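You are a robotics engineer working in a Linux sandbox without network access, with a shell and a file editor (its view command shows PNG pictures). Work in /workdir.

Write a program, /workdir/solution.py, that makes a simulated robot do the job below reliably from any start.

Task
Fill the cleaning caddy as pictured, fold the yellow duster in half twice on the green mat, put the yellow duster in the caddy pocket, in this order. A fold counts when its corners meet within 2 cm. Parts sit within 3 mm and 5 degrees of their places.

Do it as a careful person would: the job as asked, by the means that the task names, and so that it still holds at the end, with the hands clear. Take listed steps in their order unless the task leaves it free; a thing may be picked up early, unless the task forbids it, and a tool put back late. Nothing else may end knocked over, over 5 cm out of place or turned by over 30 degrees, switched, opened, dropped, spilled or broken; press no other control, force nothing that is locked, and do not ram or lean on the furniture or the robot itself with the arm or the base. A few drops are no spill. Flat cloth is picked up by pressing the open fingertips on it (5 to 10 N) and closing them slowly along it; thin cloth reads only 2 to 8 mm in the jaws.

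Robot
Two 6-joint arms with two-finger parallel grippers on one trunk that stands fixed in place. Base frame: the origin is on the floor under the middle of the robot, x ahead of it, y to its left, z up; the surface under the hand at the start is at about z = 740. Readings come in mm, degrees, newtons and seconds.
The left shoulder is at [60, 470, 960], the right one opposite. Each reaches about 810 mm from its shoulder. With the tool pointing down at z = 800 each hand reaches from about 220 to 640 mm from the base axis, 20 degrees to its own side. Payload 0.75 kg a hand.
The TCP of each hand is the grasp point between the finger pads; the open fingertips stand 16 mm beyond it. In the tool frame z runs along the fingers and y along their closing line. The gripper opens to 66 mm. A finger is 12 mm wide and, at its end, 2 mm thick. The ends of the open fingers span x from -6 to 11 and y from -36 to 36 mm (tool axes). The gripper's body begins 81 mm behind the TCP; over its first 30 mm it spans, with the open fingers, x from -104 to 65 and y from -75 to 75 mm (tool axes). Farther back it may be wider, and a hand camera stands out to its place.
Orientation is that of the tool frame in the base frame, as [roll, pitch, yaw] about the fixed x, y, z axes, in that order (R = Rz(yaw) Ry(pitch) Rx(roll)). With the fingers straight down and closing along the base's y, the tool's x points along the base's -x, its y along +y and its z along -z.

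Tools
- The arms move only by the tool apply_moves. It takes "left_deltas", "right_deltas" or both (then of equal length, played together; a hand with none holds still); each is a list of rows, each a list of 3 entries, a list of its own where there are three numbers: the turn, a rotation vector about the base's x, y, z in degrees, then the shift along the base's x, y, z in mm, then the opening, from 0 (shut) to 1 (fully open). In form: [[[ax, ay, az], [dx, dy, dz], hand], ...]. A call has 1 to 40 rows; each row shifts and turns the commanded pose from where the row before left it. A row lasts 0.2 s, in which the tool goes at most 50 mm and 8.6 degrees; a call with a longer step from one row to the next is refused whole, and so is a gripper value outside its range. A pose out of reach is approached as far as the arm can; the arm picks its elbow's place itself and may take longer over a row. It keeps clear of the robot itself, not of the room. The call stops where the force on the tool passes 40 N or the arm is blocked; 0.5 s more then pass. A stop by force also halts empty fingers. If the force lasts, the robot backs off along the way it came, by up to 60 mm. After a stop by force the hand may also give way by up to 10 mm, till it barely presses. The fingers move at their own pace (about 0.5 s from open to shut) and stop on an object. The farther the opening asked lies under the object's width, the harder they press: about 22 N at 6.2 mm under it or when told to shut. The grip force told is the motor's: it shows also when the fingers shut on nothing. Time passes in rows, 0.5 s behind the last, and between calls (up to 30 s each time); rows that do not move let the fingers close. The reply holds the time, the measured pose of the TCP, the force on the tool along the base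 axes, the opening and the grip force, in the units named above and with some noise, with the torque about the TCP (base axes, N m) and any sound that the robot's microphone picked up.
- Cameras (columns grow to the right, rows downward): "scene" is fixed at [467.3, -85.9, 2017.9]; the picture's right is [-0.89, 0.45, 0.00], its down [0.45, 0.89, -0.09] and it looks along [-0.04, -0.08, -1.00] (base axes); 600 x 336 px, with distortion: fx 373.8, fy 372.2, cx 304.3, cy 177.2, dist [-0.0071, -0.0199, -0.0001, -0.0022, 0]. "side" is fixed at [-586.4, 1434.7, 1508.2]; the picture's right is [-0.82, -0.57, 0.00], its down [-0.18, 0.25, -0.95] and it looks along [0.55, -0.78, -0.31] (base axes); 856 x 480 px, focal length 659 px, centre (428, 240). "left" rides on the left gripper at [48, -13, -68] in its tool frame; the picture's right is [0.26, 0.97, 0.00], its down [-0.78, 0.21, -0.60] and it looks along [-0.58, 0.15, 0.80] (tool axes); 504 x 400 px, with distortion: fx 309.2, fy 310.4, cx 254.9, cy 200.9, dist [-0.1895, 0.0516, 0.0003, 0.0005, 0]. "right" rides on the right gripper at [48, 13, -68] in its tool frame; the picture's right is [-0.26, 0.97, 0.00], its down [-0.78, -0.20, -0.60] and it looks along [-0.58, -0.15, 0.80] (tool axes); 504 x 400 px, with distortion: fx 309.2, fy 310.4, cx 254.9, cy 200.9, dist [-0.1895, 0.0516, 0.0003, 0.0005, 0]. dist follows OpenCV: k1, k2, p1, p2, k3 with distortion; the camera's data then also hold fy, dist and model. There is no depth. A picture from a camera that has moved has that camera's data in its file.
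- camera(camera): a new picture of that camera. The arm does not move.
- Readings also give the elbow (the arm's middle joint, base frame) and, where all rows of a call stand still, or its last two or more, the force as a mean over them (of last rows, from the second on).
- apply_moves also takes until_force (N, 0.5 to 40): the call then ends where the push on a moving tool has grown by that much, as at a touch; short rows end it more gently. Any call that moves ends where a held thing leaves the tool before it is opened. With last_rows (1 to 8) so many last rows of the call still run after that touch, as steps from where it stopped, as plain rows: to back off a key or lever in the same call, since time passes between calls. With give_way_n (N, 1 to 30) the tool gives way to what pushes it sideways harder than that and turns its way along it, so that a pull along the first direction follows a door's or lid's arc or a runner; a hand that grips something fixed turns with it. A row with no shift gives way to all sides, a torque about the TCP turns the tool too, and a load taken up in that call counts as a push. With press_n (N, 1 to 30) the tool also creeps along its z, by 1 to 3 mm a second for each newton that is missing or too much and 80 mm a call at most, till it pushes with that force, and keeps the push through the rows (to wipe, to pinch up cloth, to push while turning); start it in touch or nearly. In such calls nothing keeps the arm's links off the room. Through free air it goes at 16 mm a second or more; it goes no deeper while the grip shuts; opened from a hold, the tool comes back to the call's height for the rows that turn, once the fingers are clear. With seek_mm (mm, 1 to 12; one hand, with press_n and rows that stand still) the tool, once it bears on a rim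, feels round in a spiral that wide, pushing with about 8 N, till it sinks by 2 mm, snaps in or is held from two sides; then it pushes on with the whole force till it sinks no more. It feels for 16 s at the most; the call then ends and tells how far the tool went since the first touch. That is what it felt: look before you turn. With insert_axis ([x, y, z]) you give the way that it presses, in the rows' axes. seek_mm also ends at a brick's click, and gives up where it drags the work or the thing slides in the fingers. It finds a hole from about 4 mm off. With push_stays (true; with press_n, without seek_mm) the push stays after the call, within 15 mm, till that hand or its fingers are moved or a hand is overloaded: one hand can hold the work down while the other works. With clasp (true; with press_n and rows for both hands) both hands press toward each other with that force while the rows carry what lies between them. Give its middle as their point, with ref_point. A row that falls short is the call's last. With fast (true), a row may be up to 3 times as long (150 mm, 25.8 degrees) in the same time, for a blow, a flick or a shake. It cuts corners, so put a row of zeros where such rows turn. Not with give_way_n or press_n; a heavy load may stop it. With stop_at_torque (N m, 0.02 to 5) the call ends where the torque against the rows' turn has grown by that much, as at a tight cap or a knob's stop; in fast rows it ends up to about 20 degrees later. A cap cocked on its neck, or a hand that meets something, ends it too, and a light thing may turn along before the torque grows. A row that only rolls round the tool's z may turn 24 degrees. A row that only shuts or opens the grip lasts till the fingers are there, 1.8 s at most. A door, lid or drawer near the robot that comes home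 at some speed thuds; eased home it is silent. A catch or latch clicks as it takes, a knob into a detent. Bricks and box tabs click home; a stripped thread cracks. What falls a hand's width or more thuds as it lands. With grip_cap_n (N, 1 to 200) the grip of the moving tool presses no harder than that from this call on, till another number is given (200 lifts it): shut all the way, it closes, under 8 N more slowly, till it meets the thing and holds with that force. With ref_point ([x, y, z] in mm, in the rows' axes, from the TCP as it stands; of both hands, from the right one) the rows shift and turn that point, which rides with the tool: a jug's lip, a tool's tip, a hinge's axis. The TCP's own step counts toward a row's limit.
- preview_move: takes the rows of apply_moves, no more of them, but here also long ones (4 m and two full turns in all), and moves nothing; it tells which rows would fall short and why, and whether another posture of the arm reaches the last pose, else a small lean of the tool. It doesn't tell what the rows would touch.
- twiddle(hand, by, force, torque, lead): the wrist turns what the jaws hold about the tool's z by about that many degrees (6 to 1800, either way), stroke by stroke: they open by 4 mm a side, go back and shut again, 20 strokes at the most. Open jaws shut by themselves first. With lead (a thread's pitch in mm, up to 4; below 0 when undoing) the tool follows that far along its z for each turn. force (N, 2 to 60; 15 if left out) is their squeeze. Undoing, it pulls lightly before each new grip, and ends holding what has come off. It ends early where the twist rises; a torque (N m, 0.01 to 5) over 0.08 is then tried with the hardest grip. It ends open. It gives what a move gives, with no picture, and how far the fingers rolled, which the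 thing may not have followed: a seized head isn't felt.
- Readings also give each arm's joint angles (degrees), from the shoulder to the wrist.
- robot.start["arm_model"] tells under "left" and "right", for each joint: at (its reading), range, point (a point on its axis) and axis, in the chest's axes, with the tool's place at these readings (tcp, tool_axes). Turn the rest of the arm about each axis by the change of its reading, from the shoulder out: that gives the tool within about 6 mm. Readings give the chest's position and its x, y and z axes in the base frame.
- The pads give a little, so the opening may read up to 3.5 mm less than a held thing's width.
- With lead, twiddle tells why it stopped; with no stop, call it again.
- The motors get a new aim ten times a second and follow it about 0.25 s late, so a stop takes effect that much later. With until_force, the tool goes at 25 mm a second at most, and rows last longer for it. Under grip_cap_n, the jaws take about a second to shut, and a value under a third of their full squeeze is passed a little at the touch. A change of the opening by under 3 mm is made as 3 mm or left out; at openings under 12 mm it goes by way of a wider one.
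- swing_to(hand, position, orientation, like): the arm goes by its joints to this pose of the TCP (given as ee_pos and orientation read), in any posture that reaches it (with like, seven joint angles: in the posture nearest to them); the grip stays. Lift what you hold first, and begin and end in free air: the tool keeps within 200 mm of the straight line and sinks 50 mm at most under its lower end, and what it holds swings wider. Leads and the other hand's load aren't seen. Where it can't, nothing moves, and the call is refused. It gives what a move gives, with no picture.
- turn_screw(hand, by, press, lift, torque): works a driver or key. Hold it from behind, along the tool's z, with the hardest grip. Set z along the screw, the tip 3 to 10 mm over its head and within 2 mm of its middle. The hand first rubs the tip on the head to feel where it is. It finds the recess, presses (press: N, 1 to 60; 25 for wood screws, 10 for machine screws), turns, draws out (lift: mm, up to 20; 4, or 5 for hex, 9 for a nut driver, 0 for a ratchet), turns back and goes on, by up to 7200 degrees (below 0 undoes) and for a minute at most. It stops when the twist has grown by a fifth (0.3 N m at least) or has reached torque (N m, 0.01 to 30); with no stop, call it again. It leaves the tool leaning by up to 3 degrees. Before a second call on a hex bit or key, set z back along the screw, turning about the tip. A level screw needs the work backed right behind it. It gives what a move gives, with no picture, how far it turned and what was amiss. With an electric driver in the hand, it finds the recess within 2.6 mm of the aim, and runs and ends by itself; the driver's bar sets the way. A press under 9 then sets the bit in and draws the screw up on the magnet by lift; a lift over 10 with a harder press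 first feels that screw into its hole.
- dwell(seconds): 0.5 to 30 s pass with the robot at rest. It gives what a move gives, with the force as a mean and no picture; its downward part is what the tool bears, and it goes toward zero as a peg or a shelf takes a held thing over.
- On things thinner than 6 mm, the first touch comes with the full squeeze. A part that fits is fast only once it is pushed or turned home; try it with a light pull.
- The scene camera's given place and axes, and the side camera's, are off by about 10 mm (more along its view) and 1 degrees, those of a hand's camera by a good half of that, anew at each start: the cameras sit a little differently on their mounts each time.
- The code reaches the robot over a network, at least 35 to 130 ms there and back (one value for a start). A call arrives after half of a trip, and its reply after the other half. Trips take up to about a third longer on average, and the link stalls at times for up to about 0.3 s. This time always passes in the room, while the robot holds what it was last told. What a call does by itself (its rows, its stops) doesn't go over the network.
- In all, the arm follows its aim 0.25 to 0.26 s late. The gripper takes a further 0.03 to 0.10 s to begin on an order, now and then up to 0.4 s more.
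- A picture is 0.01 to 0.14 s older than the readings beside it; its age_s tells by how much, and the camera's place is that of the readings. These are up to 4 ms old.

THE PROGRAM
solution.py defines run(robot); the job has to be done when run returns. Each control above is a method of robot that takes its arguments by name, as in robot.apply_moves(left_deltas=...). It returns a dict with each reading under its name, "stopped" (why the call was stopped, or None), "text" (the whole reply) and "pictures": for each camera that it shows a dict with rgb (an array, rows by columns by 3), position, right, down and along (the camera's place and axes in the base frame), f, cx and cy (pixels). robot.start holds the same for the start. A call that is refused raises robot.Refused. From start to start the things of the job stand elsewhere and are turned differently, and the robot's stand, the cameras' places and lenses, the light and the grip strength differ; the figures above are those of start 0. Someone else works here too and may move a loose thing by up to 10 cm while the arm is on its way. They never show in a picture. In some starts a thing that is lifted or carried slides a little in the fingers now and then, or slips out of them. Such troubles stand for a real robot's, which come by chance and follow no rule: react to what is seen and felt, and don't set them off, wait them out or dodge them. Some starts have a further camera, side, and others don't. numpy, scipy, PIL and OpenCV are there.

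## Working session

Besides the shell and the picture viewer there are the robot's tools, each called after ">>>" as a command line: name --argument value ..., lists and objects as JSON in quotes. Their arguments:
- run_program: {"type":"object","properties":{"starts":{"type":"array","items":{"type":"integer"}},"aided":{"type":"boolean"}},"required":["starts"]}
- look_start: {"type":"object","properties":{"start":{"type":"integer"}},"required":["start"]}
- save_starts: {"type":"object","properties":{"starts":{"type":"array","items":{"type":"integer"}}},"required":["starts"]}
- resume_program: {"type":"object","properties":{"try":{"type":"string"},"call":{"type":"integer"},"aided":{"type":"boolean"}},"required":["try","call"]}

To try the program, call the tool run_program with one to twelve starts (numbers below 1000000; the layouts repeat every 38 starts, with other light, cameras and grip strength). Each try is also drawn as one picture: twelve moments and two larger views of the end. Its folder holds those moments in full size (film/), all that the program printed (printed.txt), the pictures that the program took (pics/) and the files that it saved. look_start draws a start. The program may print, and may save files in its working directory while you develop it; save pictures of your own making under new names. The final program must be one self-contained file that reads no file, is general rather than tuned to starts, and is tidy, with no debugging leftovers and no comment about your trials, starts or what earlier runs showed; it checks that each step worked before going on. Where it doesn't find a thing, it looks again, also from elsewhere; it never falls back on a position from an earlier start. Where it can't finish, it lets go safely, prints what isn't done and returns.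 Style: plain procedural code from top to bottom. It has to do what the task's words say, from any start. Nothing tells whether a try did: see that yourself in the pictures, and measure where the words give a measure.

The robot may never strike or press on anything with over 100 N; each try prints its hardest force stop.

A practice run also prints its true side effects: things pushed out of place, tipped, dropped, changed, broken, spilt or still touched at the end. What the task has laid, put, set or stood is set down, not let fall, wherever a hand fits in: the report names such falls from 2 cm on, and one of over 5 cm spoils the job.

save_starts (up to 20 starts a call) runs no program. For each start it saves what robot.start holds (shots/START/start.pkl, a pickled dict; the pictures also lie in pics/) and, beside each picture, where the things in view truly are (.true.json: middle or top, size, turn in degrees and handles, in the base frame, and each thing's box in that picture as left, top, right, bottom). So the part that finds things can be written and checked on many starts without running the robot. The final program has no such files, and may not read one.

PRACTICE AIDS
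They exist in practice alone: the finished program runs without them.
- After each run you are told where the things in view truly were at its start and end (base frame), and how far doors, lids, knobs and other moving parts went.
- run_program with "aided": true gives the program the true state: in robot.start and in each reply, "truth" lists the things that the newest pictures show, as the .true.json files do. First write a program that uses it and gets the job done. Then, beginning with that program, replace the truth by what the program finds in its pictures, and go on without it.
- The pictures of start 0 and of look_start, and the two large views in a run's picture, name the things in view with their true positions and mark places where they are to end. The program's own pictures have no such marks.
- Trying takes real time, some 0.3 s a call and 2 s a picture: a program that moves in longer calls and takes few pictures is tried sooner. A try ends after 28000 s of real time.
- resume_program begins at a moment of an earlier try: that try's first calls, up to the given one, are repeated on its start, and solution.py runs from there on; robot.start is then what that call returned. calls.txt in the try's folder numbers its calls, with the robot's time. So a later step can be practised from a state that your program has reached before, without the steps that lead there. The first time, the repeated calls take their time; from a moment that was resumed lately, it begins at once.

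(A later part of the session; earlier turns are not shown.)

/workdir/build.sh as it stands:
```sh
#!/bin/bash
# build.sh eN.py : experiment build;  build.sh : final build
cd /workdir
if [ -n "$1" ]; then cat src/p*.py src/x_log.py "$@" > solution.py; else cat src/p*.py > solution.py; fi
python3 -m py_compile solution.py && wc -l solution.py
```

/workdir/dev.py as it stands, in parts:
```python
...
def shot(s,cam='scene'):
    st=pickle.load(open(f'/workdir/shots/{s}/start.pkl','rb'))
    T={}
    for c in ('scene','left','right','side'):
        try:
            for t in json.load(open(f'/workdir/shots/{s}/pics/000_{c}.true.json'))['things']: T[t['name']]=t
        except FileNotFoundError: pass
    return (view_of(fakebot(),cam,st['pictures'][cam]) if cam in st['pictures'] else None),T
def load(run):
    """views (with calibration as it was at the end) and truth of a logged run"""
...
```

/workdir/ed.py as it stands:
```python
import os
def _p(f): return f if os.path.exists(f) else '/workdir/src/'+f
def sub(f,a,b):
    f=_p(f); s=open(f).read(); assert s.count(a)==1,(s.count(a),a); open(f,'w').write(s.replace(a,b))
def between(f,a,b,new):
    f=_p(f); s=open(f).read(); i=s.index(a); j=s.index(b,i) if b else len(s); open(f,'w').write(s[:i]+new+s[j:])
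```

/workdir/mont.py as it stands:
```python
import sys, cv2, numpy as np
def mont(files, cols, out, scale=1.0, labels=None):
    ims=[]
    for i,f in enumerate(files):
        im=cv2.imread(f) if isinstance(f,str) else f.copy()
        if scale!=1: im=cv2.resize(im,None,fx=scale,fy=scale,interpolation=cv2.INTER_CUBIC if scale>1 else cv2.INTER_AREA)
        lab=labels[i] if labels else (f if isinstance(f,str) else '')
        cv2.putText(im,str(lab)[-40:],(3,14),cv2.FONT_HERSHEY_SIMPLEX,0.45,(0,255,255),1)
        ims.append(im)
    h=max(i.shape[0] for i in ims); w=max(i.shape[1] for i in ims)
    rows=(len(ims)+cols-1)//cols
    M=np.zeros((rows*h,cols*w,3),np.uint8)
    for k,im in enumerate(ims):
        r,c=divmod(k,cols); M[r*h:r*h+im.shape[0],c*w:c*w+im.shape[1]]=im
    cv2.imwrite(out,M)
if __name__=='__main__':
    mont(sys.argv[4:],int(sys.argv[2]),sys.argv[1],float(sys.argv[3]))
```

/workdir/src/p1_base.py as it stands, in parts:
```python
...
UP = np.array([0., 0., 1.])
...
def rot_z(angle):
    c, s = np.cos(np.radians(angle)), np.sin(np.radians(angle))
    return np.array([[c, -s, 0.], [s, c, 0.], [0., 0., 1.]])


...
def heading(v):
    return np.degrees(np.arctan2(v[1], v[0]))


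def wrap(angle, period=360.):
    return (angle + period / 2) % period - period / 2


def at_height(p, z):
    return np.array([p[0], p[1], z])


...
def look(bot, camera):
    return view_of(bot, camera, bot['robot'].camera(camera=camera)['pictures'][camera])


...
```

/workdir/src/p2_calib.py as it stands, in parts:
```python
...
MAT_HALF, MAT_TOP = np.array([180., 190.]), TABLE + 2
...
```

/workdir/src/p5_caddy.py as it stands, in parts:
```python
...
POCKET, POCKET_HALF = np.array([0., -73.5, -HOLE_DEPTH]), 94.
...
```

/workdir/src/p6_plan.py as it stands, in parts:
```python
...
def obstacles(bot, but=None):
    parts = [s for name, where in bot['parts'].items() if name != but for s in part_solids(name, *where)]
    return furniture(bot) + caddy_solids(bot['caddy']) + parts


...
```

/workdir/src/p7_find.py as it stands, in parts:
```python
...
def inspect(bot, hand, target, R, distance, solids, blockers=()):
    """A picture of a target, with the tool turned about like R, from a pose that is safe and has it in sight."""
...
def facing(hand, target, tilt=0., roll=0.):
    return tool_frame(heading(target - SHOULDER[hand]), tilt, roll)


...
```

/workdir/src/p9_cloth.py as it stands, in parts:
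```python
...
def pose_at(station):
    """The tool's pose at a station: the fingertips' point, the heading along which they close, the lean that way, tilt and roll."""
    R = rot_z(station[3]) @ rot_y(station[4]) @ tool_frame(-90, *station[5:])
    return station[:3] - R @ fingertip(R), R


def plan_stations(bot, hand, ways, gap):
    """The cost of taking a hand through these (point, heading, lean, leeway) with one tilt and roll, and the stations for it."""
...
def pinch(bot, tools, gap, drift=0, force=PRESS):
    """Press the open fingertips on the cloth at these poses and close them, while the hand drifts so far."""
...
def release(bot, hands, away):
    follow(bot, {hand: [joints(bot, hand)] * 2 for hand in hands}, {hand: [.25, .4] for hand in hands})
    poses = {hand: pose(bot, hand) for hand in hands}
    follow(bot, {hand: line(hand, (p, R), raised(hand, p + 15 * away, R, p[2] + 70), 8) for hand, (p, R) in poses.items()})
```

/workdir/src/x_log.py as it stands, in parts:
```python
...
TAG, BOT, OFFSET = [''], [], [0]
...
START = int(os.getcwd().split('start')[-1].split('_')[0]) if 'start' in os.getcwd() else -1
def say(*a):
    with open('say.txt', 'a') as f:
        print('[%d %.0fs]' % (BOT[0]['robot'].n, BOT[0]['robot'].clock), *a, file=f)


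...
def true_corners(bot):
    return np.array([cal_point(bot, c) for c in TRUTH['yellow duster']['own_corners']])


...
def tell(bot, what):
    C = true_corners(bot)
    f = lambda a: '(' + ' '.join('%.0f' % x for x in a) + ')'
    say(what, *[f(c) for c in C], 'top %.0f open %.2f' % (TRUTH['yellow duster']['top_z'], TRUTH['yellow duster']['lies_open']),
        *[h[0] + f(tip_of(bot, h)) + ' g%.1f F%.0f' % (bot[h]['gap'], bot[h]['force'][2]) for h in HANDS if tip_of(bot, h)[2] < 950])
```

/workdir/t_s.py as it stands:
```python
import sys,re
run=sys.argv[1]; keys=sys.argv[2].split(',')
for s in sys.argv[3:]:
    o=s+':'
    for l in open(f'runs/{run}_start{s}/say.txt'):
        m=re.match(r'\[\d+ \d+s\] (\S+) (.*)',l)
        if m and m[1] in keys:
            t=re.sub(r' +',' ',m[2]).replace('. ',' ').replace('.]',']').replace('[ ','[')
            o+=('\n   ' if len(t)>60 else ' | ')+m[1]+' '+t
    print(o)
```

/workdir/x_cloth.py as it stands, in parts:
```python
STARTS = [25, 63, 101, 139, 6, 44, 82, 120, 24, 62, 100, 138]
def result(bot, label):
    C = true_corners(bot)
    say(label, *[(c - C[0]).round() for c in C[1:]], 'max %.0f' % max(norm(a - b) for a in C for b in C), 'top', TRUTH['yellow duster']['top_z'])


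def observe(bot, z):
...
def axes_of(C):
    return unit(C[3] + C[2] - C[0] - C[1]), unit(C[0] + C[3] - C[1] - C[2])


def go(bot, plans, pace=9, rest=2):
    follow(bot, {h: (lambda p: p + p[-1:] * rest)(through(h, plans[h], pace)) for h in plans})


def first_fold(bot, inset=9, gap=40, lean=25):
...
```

```bash
cd /workdir; python3 t_s.py 022 second,MISSED,pinch,DRAPE0,DRAPE1,DRAPE2,DRAPE3,DRAPE4,RESULT2 25 63 101 139 6 44 82 120 24 62 100 138 | sed 's/ top 7[0-9.]*//g; s/ -\?[0-9]\]/]/g'
```

```text
25: | second 90 40 12
63: | second 105 40 12
101: | second 90 30 12 | DRAPE2 [-19 1] [-21 -3] [-19 -19] max 27 | DRAPE3 [-24 2] [-24 -5] [-43 -3] max 44 | DRAPE4 [-24 5] [-25 -0] [-59 7] max 60 | DRAPE0 [-25 3] [-26 -3] [-64 10] max 65 | DRAPE1 [-22 2] [-20 -7] [-68 14] max 70 | RESULT2 [-22 1] [-21 -8] [-69 14] max 71
139: | second 120 40 12
6: | second 90 40 10
44: | second 105 50 10 | DRAPE0 [-30 6] [-12 -8] [0 -23] max 42 | DRAPE1 [-23 5] [-3 -18] [-3 -21] max 34 | DRAPE2 [-23 5] [-3 -18] [-6 -19] max 30 | DRAPE3 [-23 4] [-5 -16] [-14 -12] max 27 | DRAPE4 [-22 5] [-6 -16] [-15 -11] max 26 | RESULT2 [-22 5] [-6 -16] [-14 -9] max 26
82: | second 105 30 12
120: | second 80 44 14
24: | second 90 48 12
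   pinch stopped stopped in row 9 (right hand): the held thing left the tool; the commanded pose is now the measured one | DRAPE3 [-17 -3] [-5 -12] [-7 -3] max 17 | DRAPE4 [-14 -3] [1 -14] [-14 -2] max 19 | DRAPE0 [-28 -14] [1 -14] [-8 1] max 31 | DRAPE1 [-26 -17] [1 -13] [-8 0] max 31 | DRAPE2 [-29 -15] [1 -15] [-7 0] max 33 | RESULT2 [-29 -15] [1 -15] [-7 0] max 33
62: | second 105 40 9 | DRAPE4 [-15 -3] [-15 -6] [-6 -2] max 16 | DRAPE0 [-17 -3] [-15 -10] [-9 2] max 18 | DRAPE1 [-14 -4] [-9 -13] [-9 1] max 16 | DRAPE2 [-14 -3] [-11 -9] [-13 2] max 14 | DRAPE3 [-15 -4] [-14 -10] [-10 0] max 17 | RESULT2 [-15 -3] [-14 -10] [-10 1] max 17
100: | second 80 36 14
138: | second 120 30 10
```

```bash
cd /workdir; python3 - <<'EOF'
from dev import *
for s in range(38):
    T=shot(s)[1]
    T={**{t['name']:t for t in pickle.load(open(f'shots/{s}/start.pkl','rb')).get('truth',[])},**T}
    m=np.array(T['green mat']['top']); p=np.array(T['caddy pocket']['top'])
    print(s,m[:2].astype(int),p[:2].astype(int),(p-m)[:2].astype(int),int(T['cleaning caddy']['yaw']),end=' | ' if s%3<2 else '\n')
EOF
sed -n '/^def travel/,/^def /p;/^def obstacles/,/^def /p;/^def inspect/,/^def /p' src/p*.py
```

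```text
0 [ 410 -185] [ 423 -527] [  13 -342] -92 | 1 [ 460 -135] [ 527 -427] [  67 -292] 91 | 2 [510 -35] [ 548 -403] [  38 -368] 97
3 [460 -85] [ 543 -438] [  83 -353] 103 | 4 [460  15] [ 434 -359] [ -26 -374] -80 | 5 [460 -35] [ 628 -416] [ 168 -381] 106
6 [460  15] [ 392 -359] [ -68 -374] -80 | 7 [460  15] [ 400 -365] [ -60 -380] -84 | 8 [460  15] [ 398 -350] [ -62 -365] -93
9 [460 -85] [ 621 -429] [ 161 -344] 100 | 10 [460  15] [ 370 -304] [ -90 -319] -96 | 11 [460 -35] [ 434 -500] [ -26 -465] -3
12 [460  15] [ 400 -378] [ -60 -393] -102 | 13 [460  15] [ 566 -370] [ 106 -385] 98 | 14 [460 -85] [ 381 -395] [ -79 -310] -90
15 [460 -85] [ 405 -477] [ -55 -392] -85 | 16 [ 510 -135] [ 716 -496] [ 206 -361] 93 | 17 [510 -35] [ 447 -500] [ -63 -465] 7
18 [460 -35] [ 485 -330] [  25 -295] -173 | 19 [ 460 -135] [ 455 -538] [  -5 -403] -82 | 20 [460 -85] [ 439 -443] [ -21 -358] -85
21 [460 -85] [ 413 -422] [ -47 -337] -94 | 22 [460  15] [ 423 -374] [ -37 -389] -76 | 23 [410 -35] [ 371 -401] [ -39 -366] -88
24 [460 -85] [ 460 -515] [   0 -430] -92 | 25 [460  15] [ 384 -356] [ -76 -371] -86 | 26 [460 -85] [ 430 -507] [ -30 -422] -14
27 [460 -85] [ 658 -475] [ 198 -390] 83 | 28 [460  15] [ 492 -439] [  32 -454] 2 | 29 [460 -85] [ 451 -426] [  -9 -341] -87
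30 [460 -85] [ 397 -439] [ -63 -354] -88 | 31 [460 -35] [ 584 -451] [ 124 -416] 96 | 32 [460 -35] [ 401 -441] [ -59 -406] -69
33 [ 510 -135] [ 588 -539] [  78 -404] 80 | 34 [ 460 -135] [ 405 -529] [ -55 -394] -75 | 35 [460  15] [ 417 -368] [ -43 -383] -81
36 [460  15] [ 551 -361] [  91 -376] 97 | 37 [510 -85] [ 594 -511] [  84 -426] 78 | def obstacles(bot, but=None):
    parts = [s for name, where in bot['parts'].items() if name != but for s in part_solids(name, *where)]
    return furniture(bot) + caddy_solids(bot['caddy']) + parts


@cache
def grips_on(name):
def travel(bot, hand, goal, solids, gap=None, rest=0):
    """Take a hand to a pose by a free way, set its opening on the way, and let it rest for some rows."""
    path = route(bot, hand, *goal, solids)
    follow(bot, {hand: path + path[-1:] * rest}, None if gap is None else {hand: [min(gap / FULL_OPENING, 1)]})


def make_way(bot, hand, solids):
def inspect(bot, hand, target, R, distance, solids, blockers=()):
    """A picture of a target, with the tool turned about like R, from a pose that is safe and has it in sight."""
    options = sorted((abs(lean) / 15 + abs(swing) / 25 + 6 * (farther - 1), lean, swing, farther)
                     for lean in range(-48, 49, 12) for swing in range(-60, 61, 20) for farther in (1, 1.2, 1.45, 1.8))
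    best = (-np.inf, None)
    for _, lean, swing, farther in options:
        p, turned = viewpoint(hand, target, distance * farther, rot_z(swing) @ R @ rot_y(lean))
        eye = p + turned @ CAMERA_AT[hand]
        if joint_room(hand, p, turned) > 3 and unit(eye - target)[2] > .55:
            sight = np.linspace(target - 15 * UP, eye, 20)[2:]
            free = clearance(hand, p, turned, FULL_OPENING, solids)
            merit = min(free, distance_to(blockers, sight).min() + 5) if free > 10 else -np.inf
            best = max(best, (merit, (p, turned)), key=lambda option: option[0])
            if merit > 20:
                break
    if best[1] is None:
        raise Trouble('there is no place to look from')
    make_way(bot, hand, solids)
    travel(bot, hand, best[1], solids, gap=FULL_OPENING, rest=2)
    return look(bot, hand)


def facing(hand, target, tilt=0., roll=0.):
```

```bash
cd /workdir; cat >> x_cloth.py <<'EOF'


def edge_pinch(bot, edge, inward, gap, out, drop):
    """station point, held point and lean for a pinch with the outer finger beyond the edge"""
    across = np.cross(UP, inward)
    near = bot['outline'][np.abs((bot['outline'] - edge) @ across) < 8]
    a = at_height(edge + inward * (np.min((near - edge) @ inward) + gap / 2 - out), MAT_TOP + drop / 2)
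    return a, a + inward * gap / 2, np.degrees(drop / gap)


def drag_in(bot, out, gap, drop, force):
    TAG[0] = 'yellow duster 3'
    C = observe(bot, MAT_TOP + 8)
    inspect(bot, 'right', C.mean(0), facing('right', C.mean(0)), 250, obstacles(bot))
    say('third', out, gap, drop, force)
    u, v = axes_of(C)
    a, held, side = edge_pinch(bot, (C[1] + C[2]) / 2, v, gap, out, drop)
    bite = gap - out
    pocket = bot['caddy'][0] + bot['caddy'][1] @ POCKET
    towards = wrap(heading(bot['caddy'][1][:, 0]) + 90, 90) - 90
    d = rot_z(towards)[:, 0]
    entry = pocket - d * 100
    end = pocket + d * (70 - bite + 8)
    mid = at_height(entry - d * 90, MAT_TOP + 45)
    ways = [(a, heading(-v), side, 0), (held - v * 25 + 28 * UP, heading(-v), 10, 20), (mid, (towards + heading(mid - held)) / 2, 15, 30), (entry + 55 * UP, towards, 15, 30),
            (pocket - d * 20 + 45 * UP, towards, 15, 30), (end - d * 10 + 22 * UP, towards, 10, 30), (end + 12 * UP, towards, 10, 30)]
    cost, plan = plan_stations(bot, 'right', ways, gap)
    say('plan', round(cost, 1), plan[:, 3], plan[:, 4], plan[0, 5:])
    pinch(bot, {'right': pose_at(plan[0])}, gap, v * gap / 2, force)
    tell(bot, 'closed3')
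    look(bot, 'right')
    plan[0, :3] = held
    go(bot, {'right': plan}, 8)
    tell(bot, 'there3')
    release(bot, ['right'], d)
    result(bot, 'RESULT3')
    inspect(bot, 'right', pocket, facing('right', pocket), 260, obstacles(bot))
EOF
cat > e11.py <<'EOF'
#          share, gap, out, drop, force
SECOND = [(.5, 50, 8, 3, 7), (.35, 50, 8, 3, 7), (.25, 50, 8, 3, 7), (.5, 38, 8, 3, 7), (.35, 38, 8, 3, 7), (.25, 38, 8, 3, 7),
          (.5, 62, 8, 3, 7), (.35, 62, 8, 3, 7), (.42, 44, 8, 2, 7), (.42, 44, 8, 4, 7), (.42, 30, 8, 3, 7), (.15, 38, 8, 3, 7)]
THIRD = [(10, 56, 6, 7), (10, 46, 6, 7), (10, 64, 6, 7)] * 4


def experiment(bot):
    C = first_fold(bot)
    mat = at_height(bot['mat'], MAT_TOP)
    k = STARTS.index(START)
    share, gap, out, drop, force = SECOND[k]
    say('second', *SECOND[k])
    u, v = axes_of(C)
    a, held, side = edge_pinch(bot, C[2] - u * 134 * share, v, gap, out, drop)
    bite = gap - out
    L = 282 - bite
    Y = np.array([0, 1., 0])
    end = np.array([mat[0] - 40 - 138 * (.5 - share), mat[1] + 5, MAT_TOP])
    top = end + (L + 25) * UP
    R = heading(-v)
    options = []
    for sense in (-1, 1):
        back = -90 + 180 * sense
        ways = [(a, R, side, 0), (held + v * 30 + 100 * UP, R, 0, 30), (at_height(top + Y * 10, top[2] - 30), R, 0, 30), (top + Y * 10, -90 + 60 * sense, 0, 30), (top + Y * 30, -90 + 120 * sense, 0, 30),
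                (top + Y * 50, back, 0, 30), (end + Y * 35 + (L - 8) * UP, back, 0, 30), (end - Y * 5 + (L - 35) * UP, back, 0, 30), (end - Y * 165 + 105 * UP, back, 0, 30),
                (end - Y * 125 + 92 * UP, back, 0, 30), (end - Y * (bite + 15) + 24 * UP, back, 0, 30), (end - Y * bite + 14 * UP, back, 0, 30)]
        options.append(plan_stations(bot, 'right', ways, gap))
    cost, plan = min(options, key=lambda o: o[0])
    say('plan', [round(o[0], 1) for o in options], plan[:, 4], plan[0, 5:])
    pinch(bot, {'right': pose_at(plan[0])}, gap, v * gap / 2, force)
    tell(bot, 'closed2')
    look(bot, 'right')
    plan[0, :3] = held
    go(bot, {'right': plan[:6]}, rest=4)
    tell(bot, 'hang2')
    if true_corners(bot)[1:3, 2].min() < 800:
        return say('MISSED')
    look(bot, 'right')
    go(bot, {'right': plan[5:9]})
    tell(bot, 'apex2')
    look(bot, 'scene')
    T = true_corners(bot)
    corner = (T[0] + T[3]) / 2
    target = corner + np.array([138 * share, 0, 0])
    plan[10:, :3] += at_height(target - end, 0)
    say('shift', (target - end).round())
    go(bot, {'right': plan[8:]}, 7)
    tell(bot, 'there2')
    look(bot, 'right')
    release(bot, ['right'], Y)
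    result(bot, 'RESULT2')
    drag_in(bot, *THIRD[k])
EOF
./build.sh x_cloth.py e11.py
```

```text
2039 solution.py
```

>>> run_program --starts '[25,24]' --aided true

```text
start 25: the program ran to its end; ended at 55 s after 18 calls; force stops 0; side effects: none; picture: runs/023_start25/film.png
truly, at the start (base frame, mm): cleaning caddy middle [457.0, -351.0, 753.0], turned -86.0 degrees; contact spray can middle [427.0, 279.0, 792.0], turned 131.0 degrees; key polish bottle middle [557.0, 435.0, 788.0], turned 116.0 degrees; swab tube middle [473.0, 352.0, 782.0], turned -149.0 degrees; key brush middle [659.0, 313.0, 786.0], turned -10.0 degrees; head cleaner bottle middle [732.0, 371.0, 775.0], turned -66.0 degrees; fader grease pot middle [599.0, 293.0, 763.0], turned -95.0 degrees; dust blower middle [498.0, 279.0, 794.0], turned -48.0 degrees; cleaning cassette box middle [350.0, 383.0, 773.0], turned -75.0 degrees; screen wipes pack middle [316.0, 279.0, 770.0], turned -15.0 degrees; yellow duster middle [448.0, -10.0, 743.0], its own corners [[298.0, 131.0, 743.0], [306.0, -150.0, 744.0], [590.0, -146.0, 743.0], [581.0, 135.0, 743.0]], 100% lying open; green mat top [460.0, 15.0, 742.0], turned -90.0 degrees; caddy pocket top [384.0, -356.0, 746.0], turned -86.0 degrees; orange patch lead middle [455.0, 562.0, 742.0]; purple patch lead middle [545.0, 562.0, 742.0]; caddy leaflet middle [744.0, 15.0, 873.0], turned -90.0 degrees
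truly, at the end (base frame, mm): cleaning caddy middle [457.0, -351.0, 753.0], turned -86.0 degrees; contact spray can middle [427.0, 279.0, 792.0], turned 131.0 degrees; key polish bottle middle [557.0, 435.0, 788.0], turned 116.0 degrees; swab tube middle [473.0, 352.0, 782.0], turned -149.0 degrees; key brush middle [659.0, 313.0, 786.0], turned -10.0 degrees; head cleaner bottle middle [732.0, 371.0, 775.0], turned -66.0 degrees; fader grease pot middle [599.0, 293.0, 763.0], turned -95.0 degrees; dust blower middle [498.0, 279.0, 794.0], turned -48.0 degrees; cleaning cassette box middle [350.0, 383.0, 773.0], turned -75.0 degrees; screen wipes pack middle [316.0, 279.0, 770.0], turned -15.0 degrees; yellow duster middle [421.0, -7.0, 744.0], its own corners [[485.0, 140.0, 743.0], [490.0, -142.0, 743.0], [494.0, -143.0, 744.0], [481.0, 138.0, 745.0]], 54% lying open; green mat top [460.0, 15.0, 742.0], turned -90.0 degrees; caddy pocket top [384.0, -356.0, 746.0], turned -86.0 degrees; yellow patch lead middle [365.0, 637.0, 742.0]; yellow patch plug middle [343.0, 734.0, 745.0], turned -177.0 degrees; yellow patch plug middle [387.0, 734.0, 745.0], turned -176.0 degrees
Traceback (most recent call last):
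  File "solution.py", line 1814, in run
    experiment(bot)
    ~~~~~~~~~~^^^^^
  File "solution.py", line 2016, in experiment
    say('plan', [round(o[0], 1) for o in options], plan[:, 4], plan[0, 5:])
                                                   ~~~~^^^^^^
TypeError: 'NoneType' object is not subscriptable

start 24: the program ran to its end; ended at 89 s after 26 calls; force stops 0; side effects: care cloth is still touched; picture: runs/023_start24/film.png
truly, at the start (base frame, mm): cleaning caddy middle [533.0, -518.0, 753.0], turned -92.0 degrees; contact spray can middle [695.0, 291.0, 792.0], turned 4.0 degrees; key polish bottle middle [628.0, 195.0, 788.0], turned 156.0 degrees; swab tube middle [468.0, 201.0, 782.0], turned -130.0 degrees; key brush middle [349.0, 369.0, 786.0], turned -141.0 degrees; head cleaner bottle middle [567.0, 247.0, 775.0], turned 18.0 degrees; fader grease pot middle [524.0, 349.0, 763.0], turned 174.0 degrees; dust blower middle [386.0, 174.0, 794.0], turned 65.0 degrees; cleaning cassette box middle [334.0, 254.0, 773.0], turned -90.0 degrees; screen wipes pack middle [310.0, 158.0, 770.0], turned 12.0 degrees; yellow duster middle [457.0, -100.0, 743.0], its own corners [[298.0, 31.0, 743.0], [324.0, -249.0, 744.0], [607.0, -227.0, 743.0], [581.0, 53.0, 743.0]], 100% lying open; green mat top [460.0, -85.0, 742.0], turned -90.0 degrees; caddy pocket top [460.0, -515.0, 746.0], turned -92.0 degrees; yellow patch plug middle [343.0, 634.0, 745.0], turned -177.0 degrees; yellow patch plug middle [387.0, 634.0, 745.0], turned -176.0 degrees; modular synth middle [490.0, 805.0, 772.0], turned -90.0 degrees
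truly, at the end (base frame, mm): cleaning caddy middle [533.0, -518.0, 753.0], turned -92.0 degrees; contact spray can middle [695.0, 291.0, 792.0], turned 4.0 degrees; key polish bottle middle [628.0, 195.0, 788.0], turned 156.0 degrees; swab tube middle [468.0, 201.0, 782.0], turned -130.0 degrees; key brush middle [349.0, 369.0, 786.0], turned -141.0 degrees; head cleaner bottle middle [567.0, 247.0, 775.0], turned 18.0 degrees; fader grease pot middle [524.0, 349.0, 763.0], turned 174.0 degrees; dust blower middle [386.0, 174.0, 794.0], turned 65.0 degrees; cleaning cassette box middle [334.0, 254.0, 773.0], turned -90.0 degrees; screen wipes pack middle [310.0, 158.0, 770.0], turned 12.0 degrees; yellow duster middle [418.0, -25.0, 907.0], its own corners [[365.0, -18.0, 760.0], [389.0, -2.0, 1025.0], [371.0, -17.0, 1042.0], [371.0, -27.0, 769.0]], 9% lying open; green mat top [460.0, -85.0, 742.0], turned -90.0 degrees; caddy pocket top [460.0, -515.0, 746.0], turned -92.0 degrees; yellow patch plug middle [343.0, 634.0, 745.0], turned -177.0 degrees; yellow patch plug middle [387.0, 634.0, 745.0], turned -176.0 degrees; yellow patch lead middle [365.0, 537.0, 742.0]
^^^^^^^^^^^^^^^^^^^^^^^^^^^^^^^^^^^^^^^^^^^^^^^^^^^^^^^^^^^^^^^^^^^
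  File "solution.py", line 259, in follow
    play(bot, {hand: aims_for(hand, bot[hand], paths[hand]) for hand in paths}, grips)
    ~~~~^^^^^^^^^^^^^^^^^^^^^^^^^^^^^^^^^^^^^^^^^^^^^^^^^^^^^^^^^^^^^^^^^^^^^^^^^^^^^^
  File "solution.py", line 254, in play
    raise Trouble(reason)
<run_path>.Trouble: an arm fell short of its goal
```

```bash
cd /workdir; for s in 25 24; do cut -c1-200 runs/023_start$s/say.txt | tail -n +4 | head -24; done
```

```text
[18 55s] second 0.5 50 8 3 7
[18 55s] Traceback (most recent call last):
  File "solution.py", line 1814, in run
    experiment(bot)
    ~~~~~~~~~~^^^^^
  File "solution.py", line 2016, in experiment
    say('plan', [round(o[0], 1) for o in options], plan[:, 4], plan[0, 5:])
                                                   ~~~~^^^^^^
TypeError: 'NoneType' object is not subscriptable

[19 58s] second 0.42 44 8 2 7
[19 58s] plan [np.float64(1.9), np.float64(2.0)] [  2.6   0.    0.    5.   30.  -15.  -10.    0.    0.    0.    0.    0. ] [0. 0.]
[22 74s] closed2 (477 45 743) (474 -227 743) (480 -199 786) (476 42 745) top 786 open 0.48 r(447 -201 744) g2.8 F5
[26 89s] Traceback (most recent call last):
  File "solution.py", line 1814, in run
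    experiment(bot)
    ~~~~~~~~~~^^^^^
  File "solution.py", line 2021, in experiment
    go(bot, {'right': plan[:6]}, rest=4)
    ~~^^^^^^^^^^^^^^^^^^^^^^^^^^^^^^^^^^
  File "solution.py", line 1913, in go
    follow(bot, {h: (lambda p: p + p[-1:] * rest)(through(h, plans[h], pace)) for h in plans})
    ~~~~~~^^^^^^^^^^^^^^^^^^^^^^^^^^^^^^^^^^^^^^^^^^^^^^^^^^^^^^^^^^^^^^^^^^^^^^^^^^^^^^^^^^^^
  File "solution.py", line 259, in follow
    play(bot, {hand: aims_for(hand, bot[hand], paths[hand]) for hand in paths}, grips)
    ~~~~^^^^^^^^^^^^^^^^^^^^^^^^^^^^^^^^^^^^^^^^^^^^^^^^^^^^^^^^^^^^^^^^^^^^^^^^^^^^^^
  File "solution.py", line 254, in play
    raise Trouble(reason)
<run_path>.Trouble: an arm fell short of its goal
```

```bash
cd /workdir; python3 - <<'EOF'
from ed import *
between('/workdir/e11.py', "    end = np.array([mat[0] - 40", "    pinch(bot, {'right': pose_at(plan[0])}", '''    end = np.array([mat[0] - 30 + 138 * (.5 - share), mat[1] - 150, MAT_TOP])
    R = heading(-v)
    ways = [(a, R, side, 0), (held + v * 30 + 100 * UP, R, 0, 30), (end - Y * 20 + (L - 10) * UP, -90, 0, 30), (end - Y * 45 + (L + 22) * UP, -90, 0, 30),
            (end - Y * 30 + (L - 8) * UP, -90, 0, 30), (end + Y * 10 + (L - 35) * UP, -90, 0, 30), (end + Y * 165 + 105 * UP, -90, 0, 30),
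            (end + Y * 125 + 92 * UP, -90, 0, 30), (end + Y * (bite + 15) + 24 * UP, -90, 0, 30), (end + Y * bite + 14 * UP, -90, 0, 30)]
    cost, plan = plan_stations(bot, 'right', ways, gap)
    say('plan', round(cost, 1), plan[:, 4], plan[0, 5:])
''')
between('/workdir/e11.py', "    go(bot, {'right': plan[:6]}, rest=4)", None, '''    go(bot, {'right': plan[:4]}, rest=4)
    tell(bot, 'hang2')
    if true_corners(bot)[1:3, 2].min() < 800:
        return say('MISSED')
    look(bot, 'right')
    go(bot, {'right': plan[3:7]})
    tell(bot, 'apex2')
    look(bot, 'scene')
    T = true_corners(bot)
    corner = (T[0] + T[3]) / 2
    target = corner - np.array([138 * share, 0, 0])
    plan[8:, :3] += at_height(target - end, 0)
    say('shift', (target - end).round())
    go(bot, {'right': plan[6:]}, 7)
    tell(bot, 'there2')
    look(bot, 'right')
    release(bot, ['right'], -Y)
    result(bot, 'RESULT2')
    C = observe(bot, MAT_TOP + 8)
    inspect(bot, 'right', C.mean(0), facing('right', C.mean(0)), 250, obstacles(bot))
''')
EOF
./build.sh x_cloth.py e11.py; python3 - <<'EOF'
import pickle,time
exec(open('/workdir/solution.py').read())
for s in (25,6,24):
  for share,bite in ((.5,42),(.15,30)):
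    bot=pickle.load(open(f'/workdir/runs/021_start{s}/bot.pkl','rb'))
    mat=at_height(bot['mat'],742); v=Y=np.array([0,1.,0]); R=-90; side=4; L=282-bite
    a=np.array([495-138*share,mat[1]-140,743.]); held=a+Y*25
    end = np.array([mat[0] - 30 + 138 * (.5 - share), mat[1] - 150, MAT_TOP])
    ways = [(a, R, side, 0), (held + v * 30 + 100 * UP, R, 0, 30), (end - Y * 20 + (L - 10) * UP, -90, 0, 30), (end - Y * 45 + (L + 22) * UP, -90, 0, 30),
            (end - Y * 30 + (L - 8) * UP, -90, 0, 30), (end + Y * 10 + (L - 35) * UP, -90, 0, 30), (end + Y * 165 + 105 * UP, -90, 0, 30),
            (end + Y * 125 + 92 * UP, -90, 0, 30), (end + Y * (bite + 15) + 24 * UP, -90, 0, 30), (end + Y * bite + 14 * UP, -90, 0, 30)]
    cost, plan = plan_stations(bot, 'right', ways, 40); print(s,cost,plan[:,4] if plan is not None else None, plan[0,5:] if plan is not None else None)
EOF
```

```text
2035 solution.py
25 1.3031128847872002 [ 4.  0.  0.  0.  0.  0. 15.  5.  0.  0.] [  0. 180.]
25 1.7563832500264112 [ 4.  0.  0.  0.  0.  5. 30. 20.  0.  0.] [  0. 180.]
6 1.258259949899576 [ 4.  0.  0.  0.  0.  0. 15.  5.  0.  0.] [  0. 180.]
6 1.6635827830238428 [ 4.  0.  0.  0.  0.  0. 25. 15.  0.  0.] [  0. 180.]
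24 0.8403117907848132 [4. 0. 0. 0. 0. 0. 0. 0. 0. 0.] [  0. 180.]
24 0.9934481489045323 [4. 0. 0. 0. 0. 0. 5. 0. 0. 0.] [  0. 180.]
```

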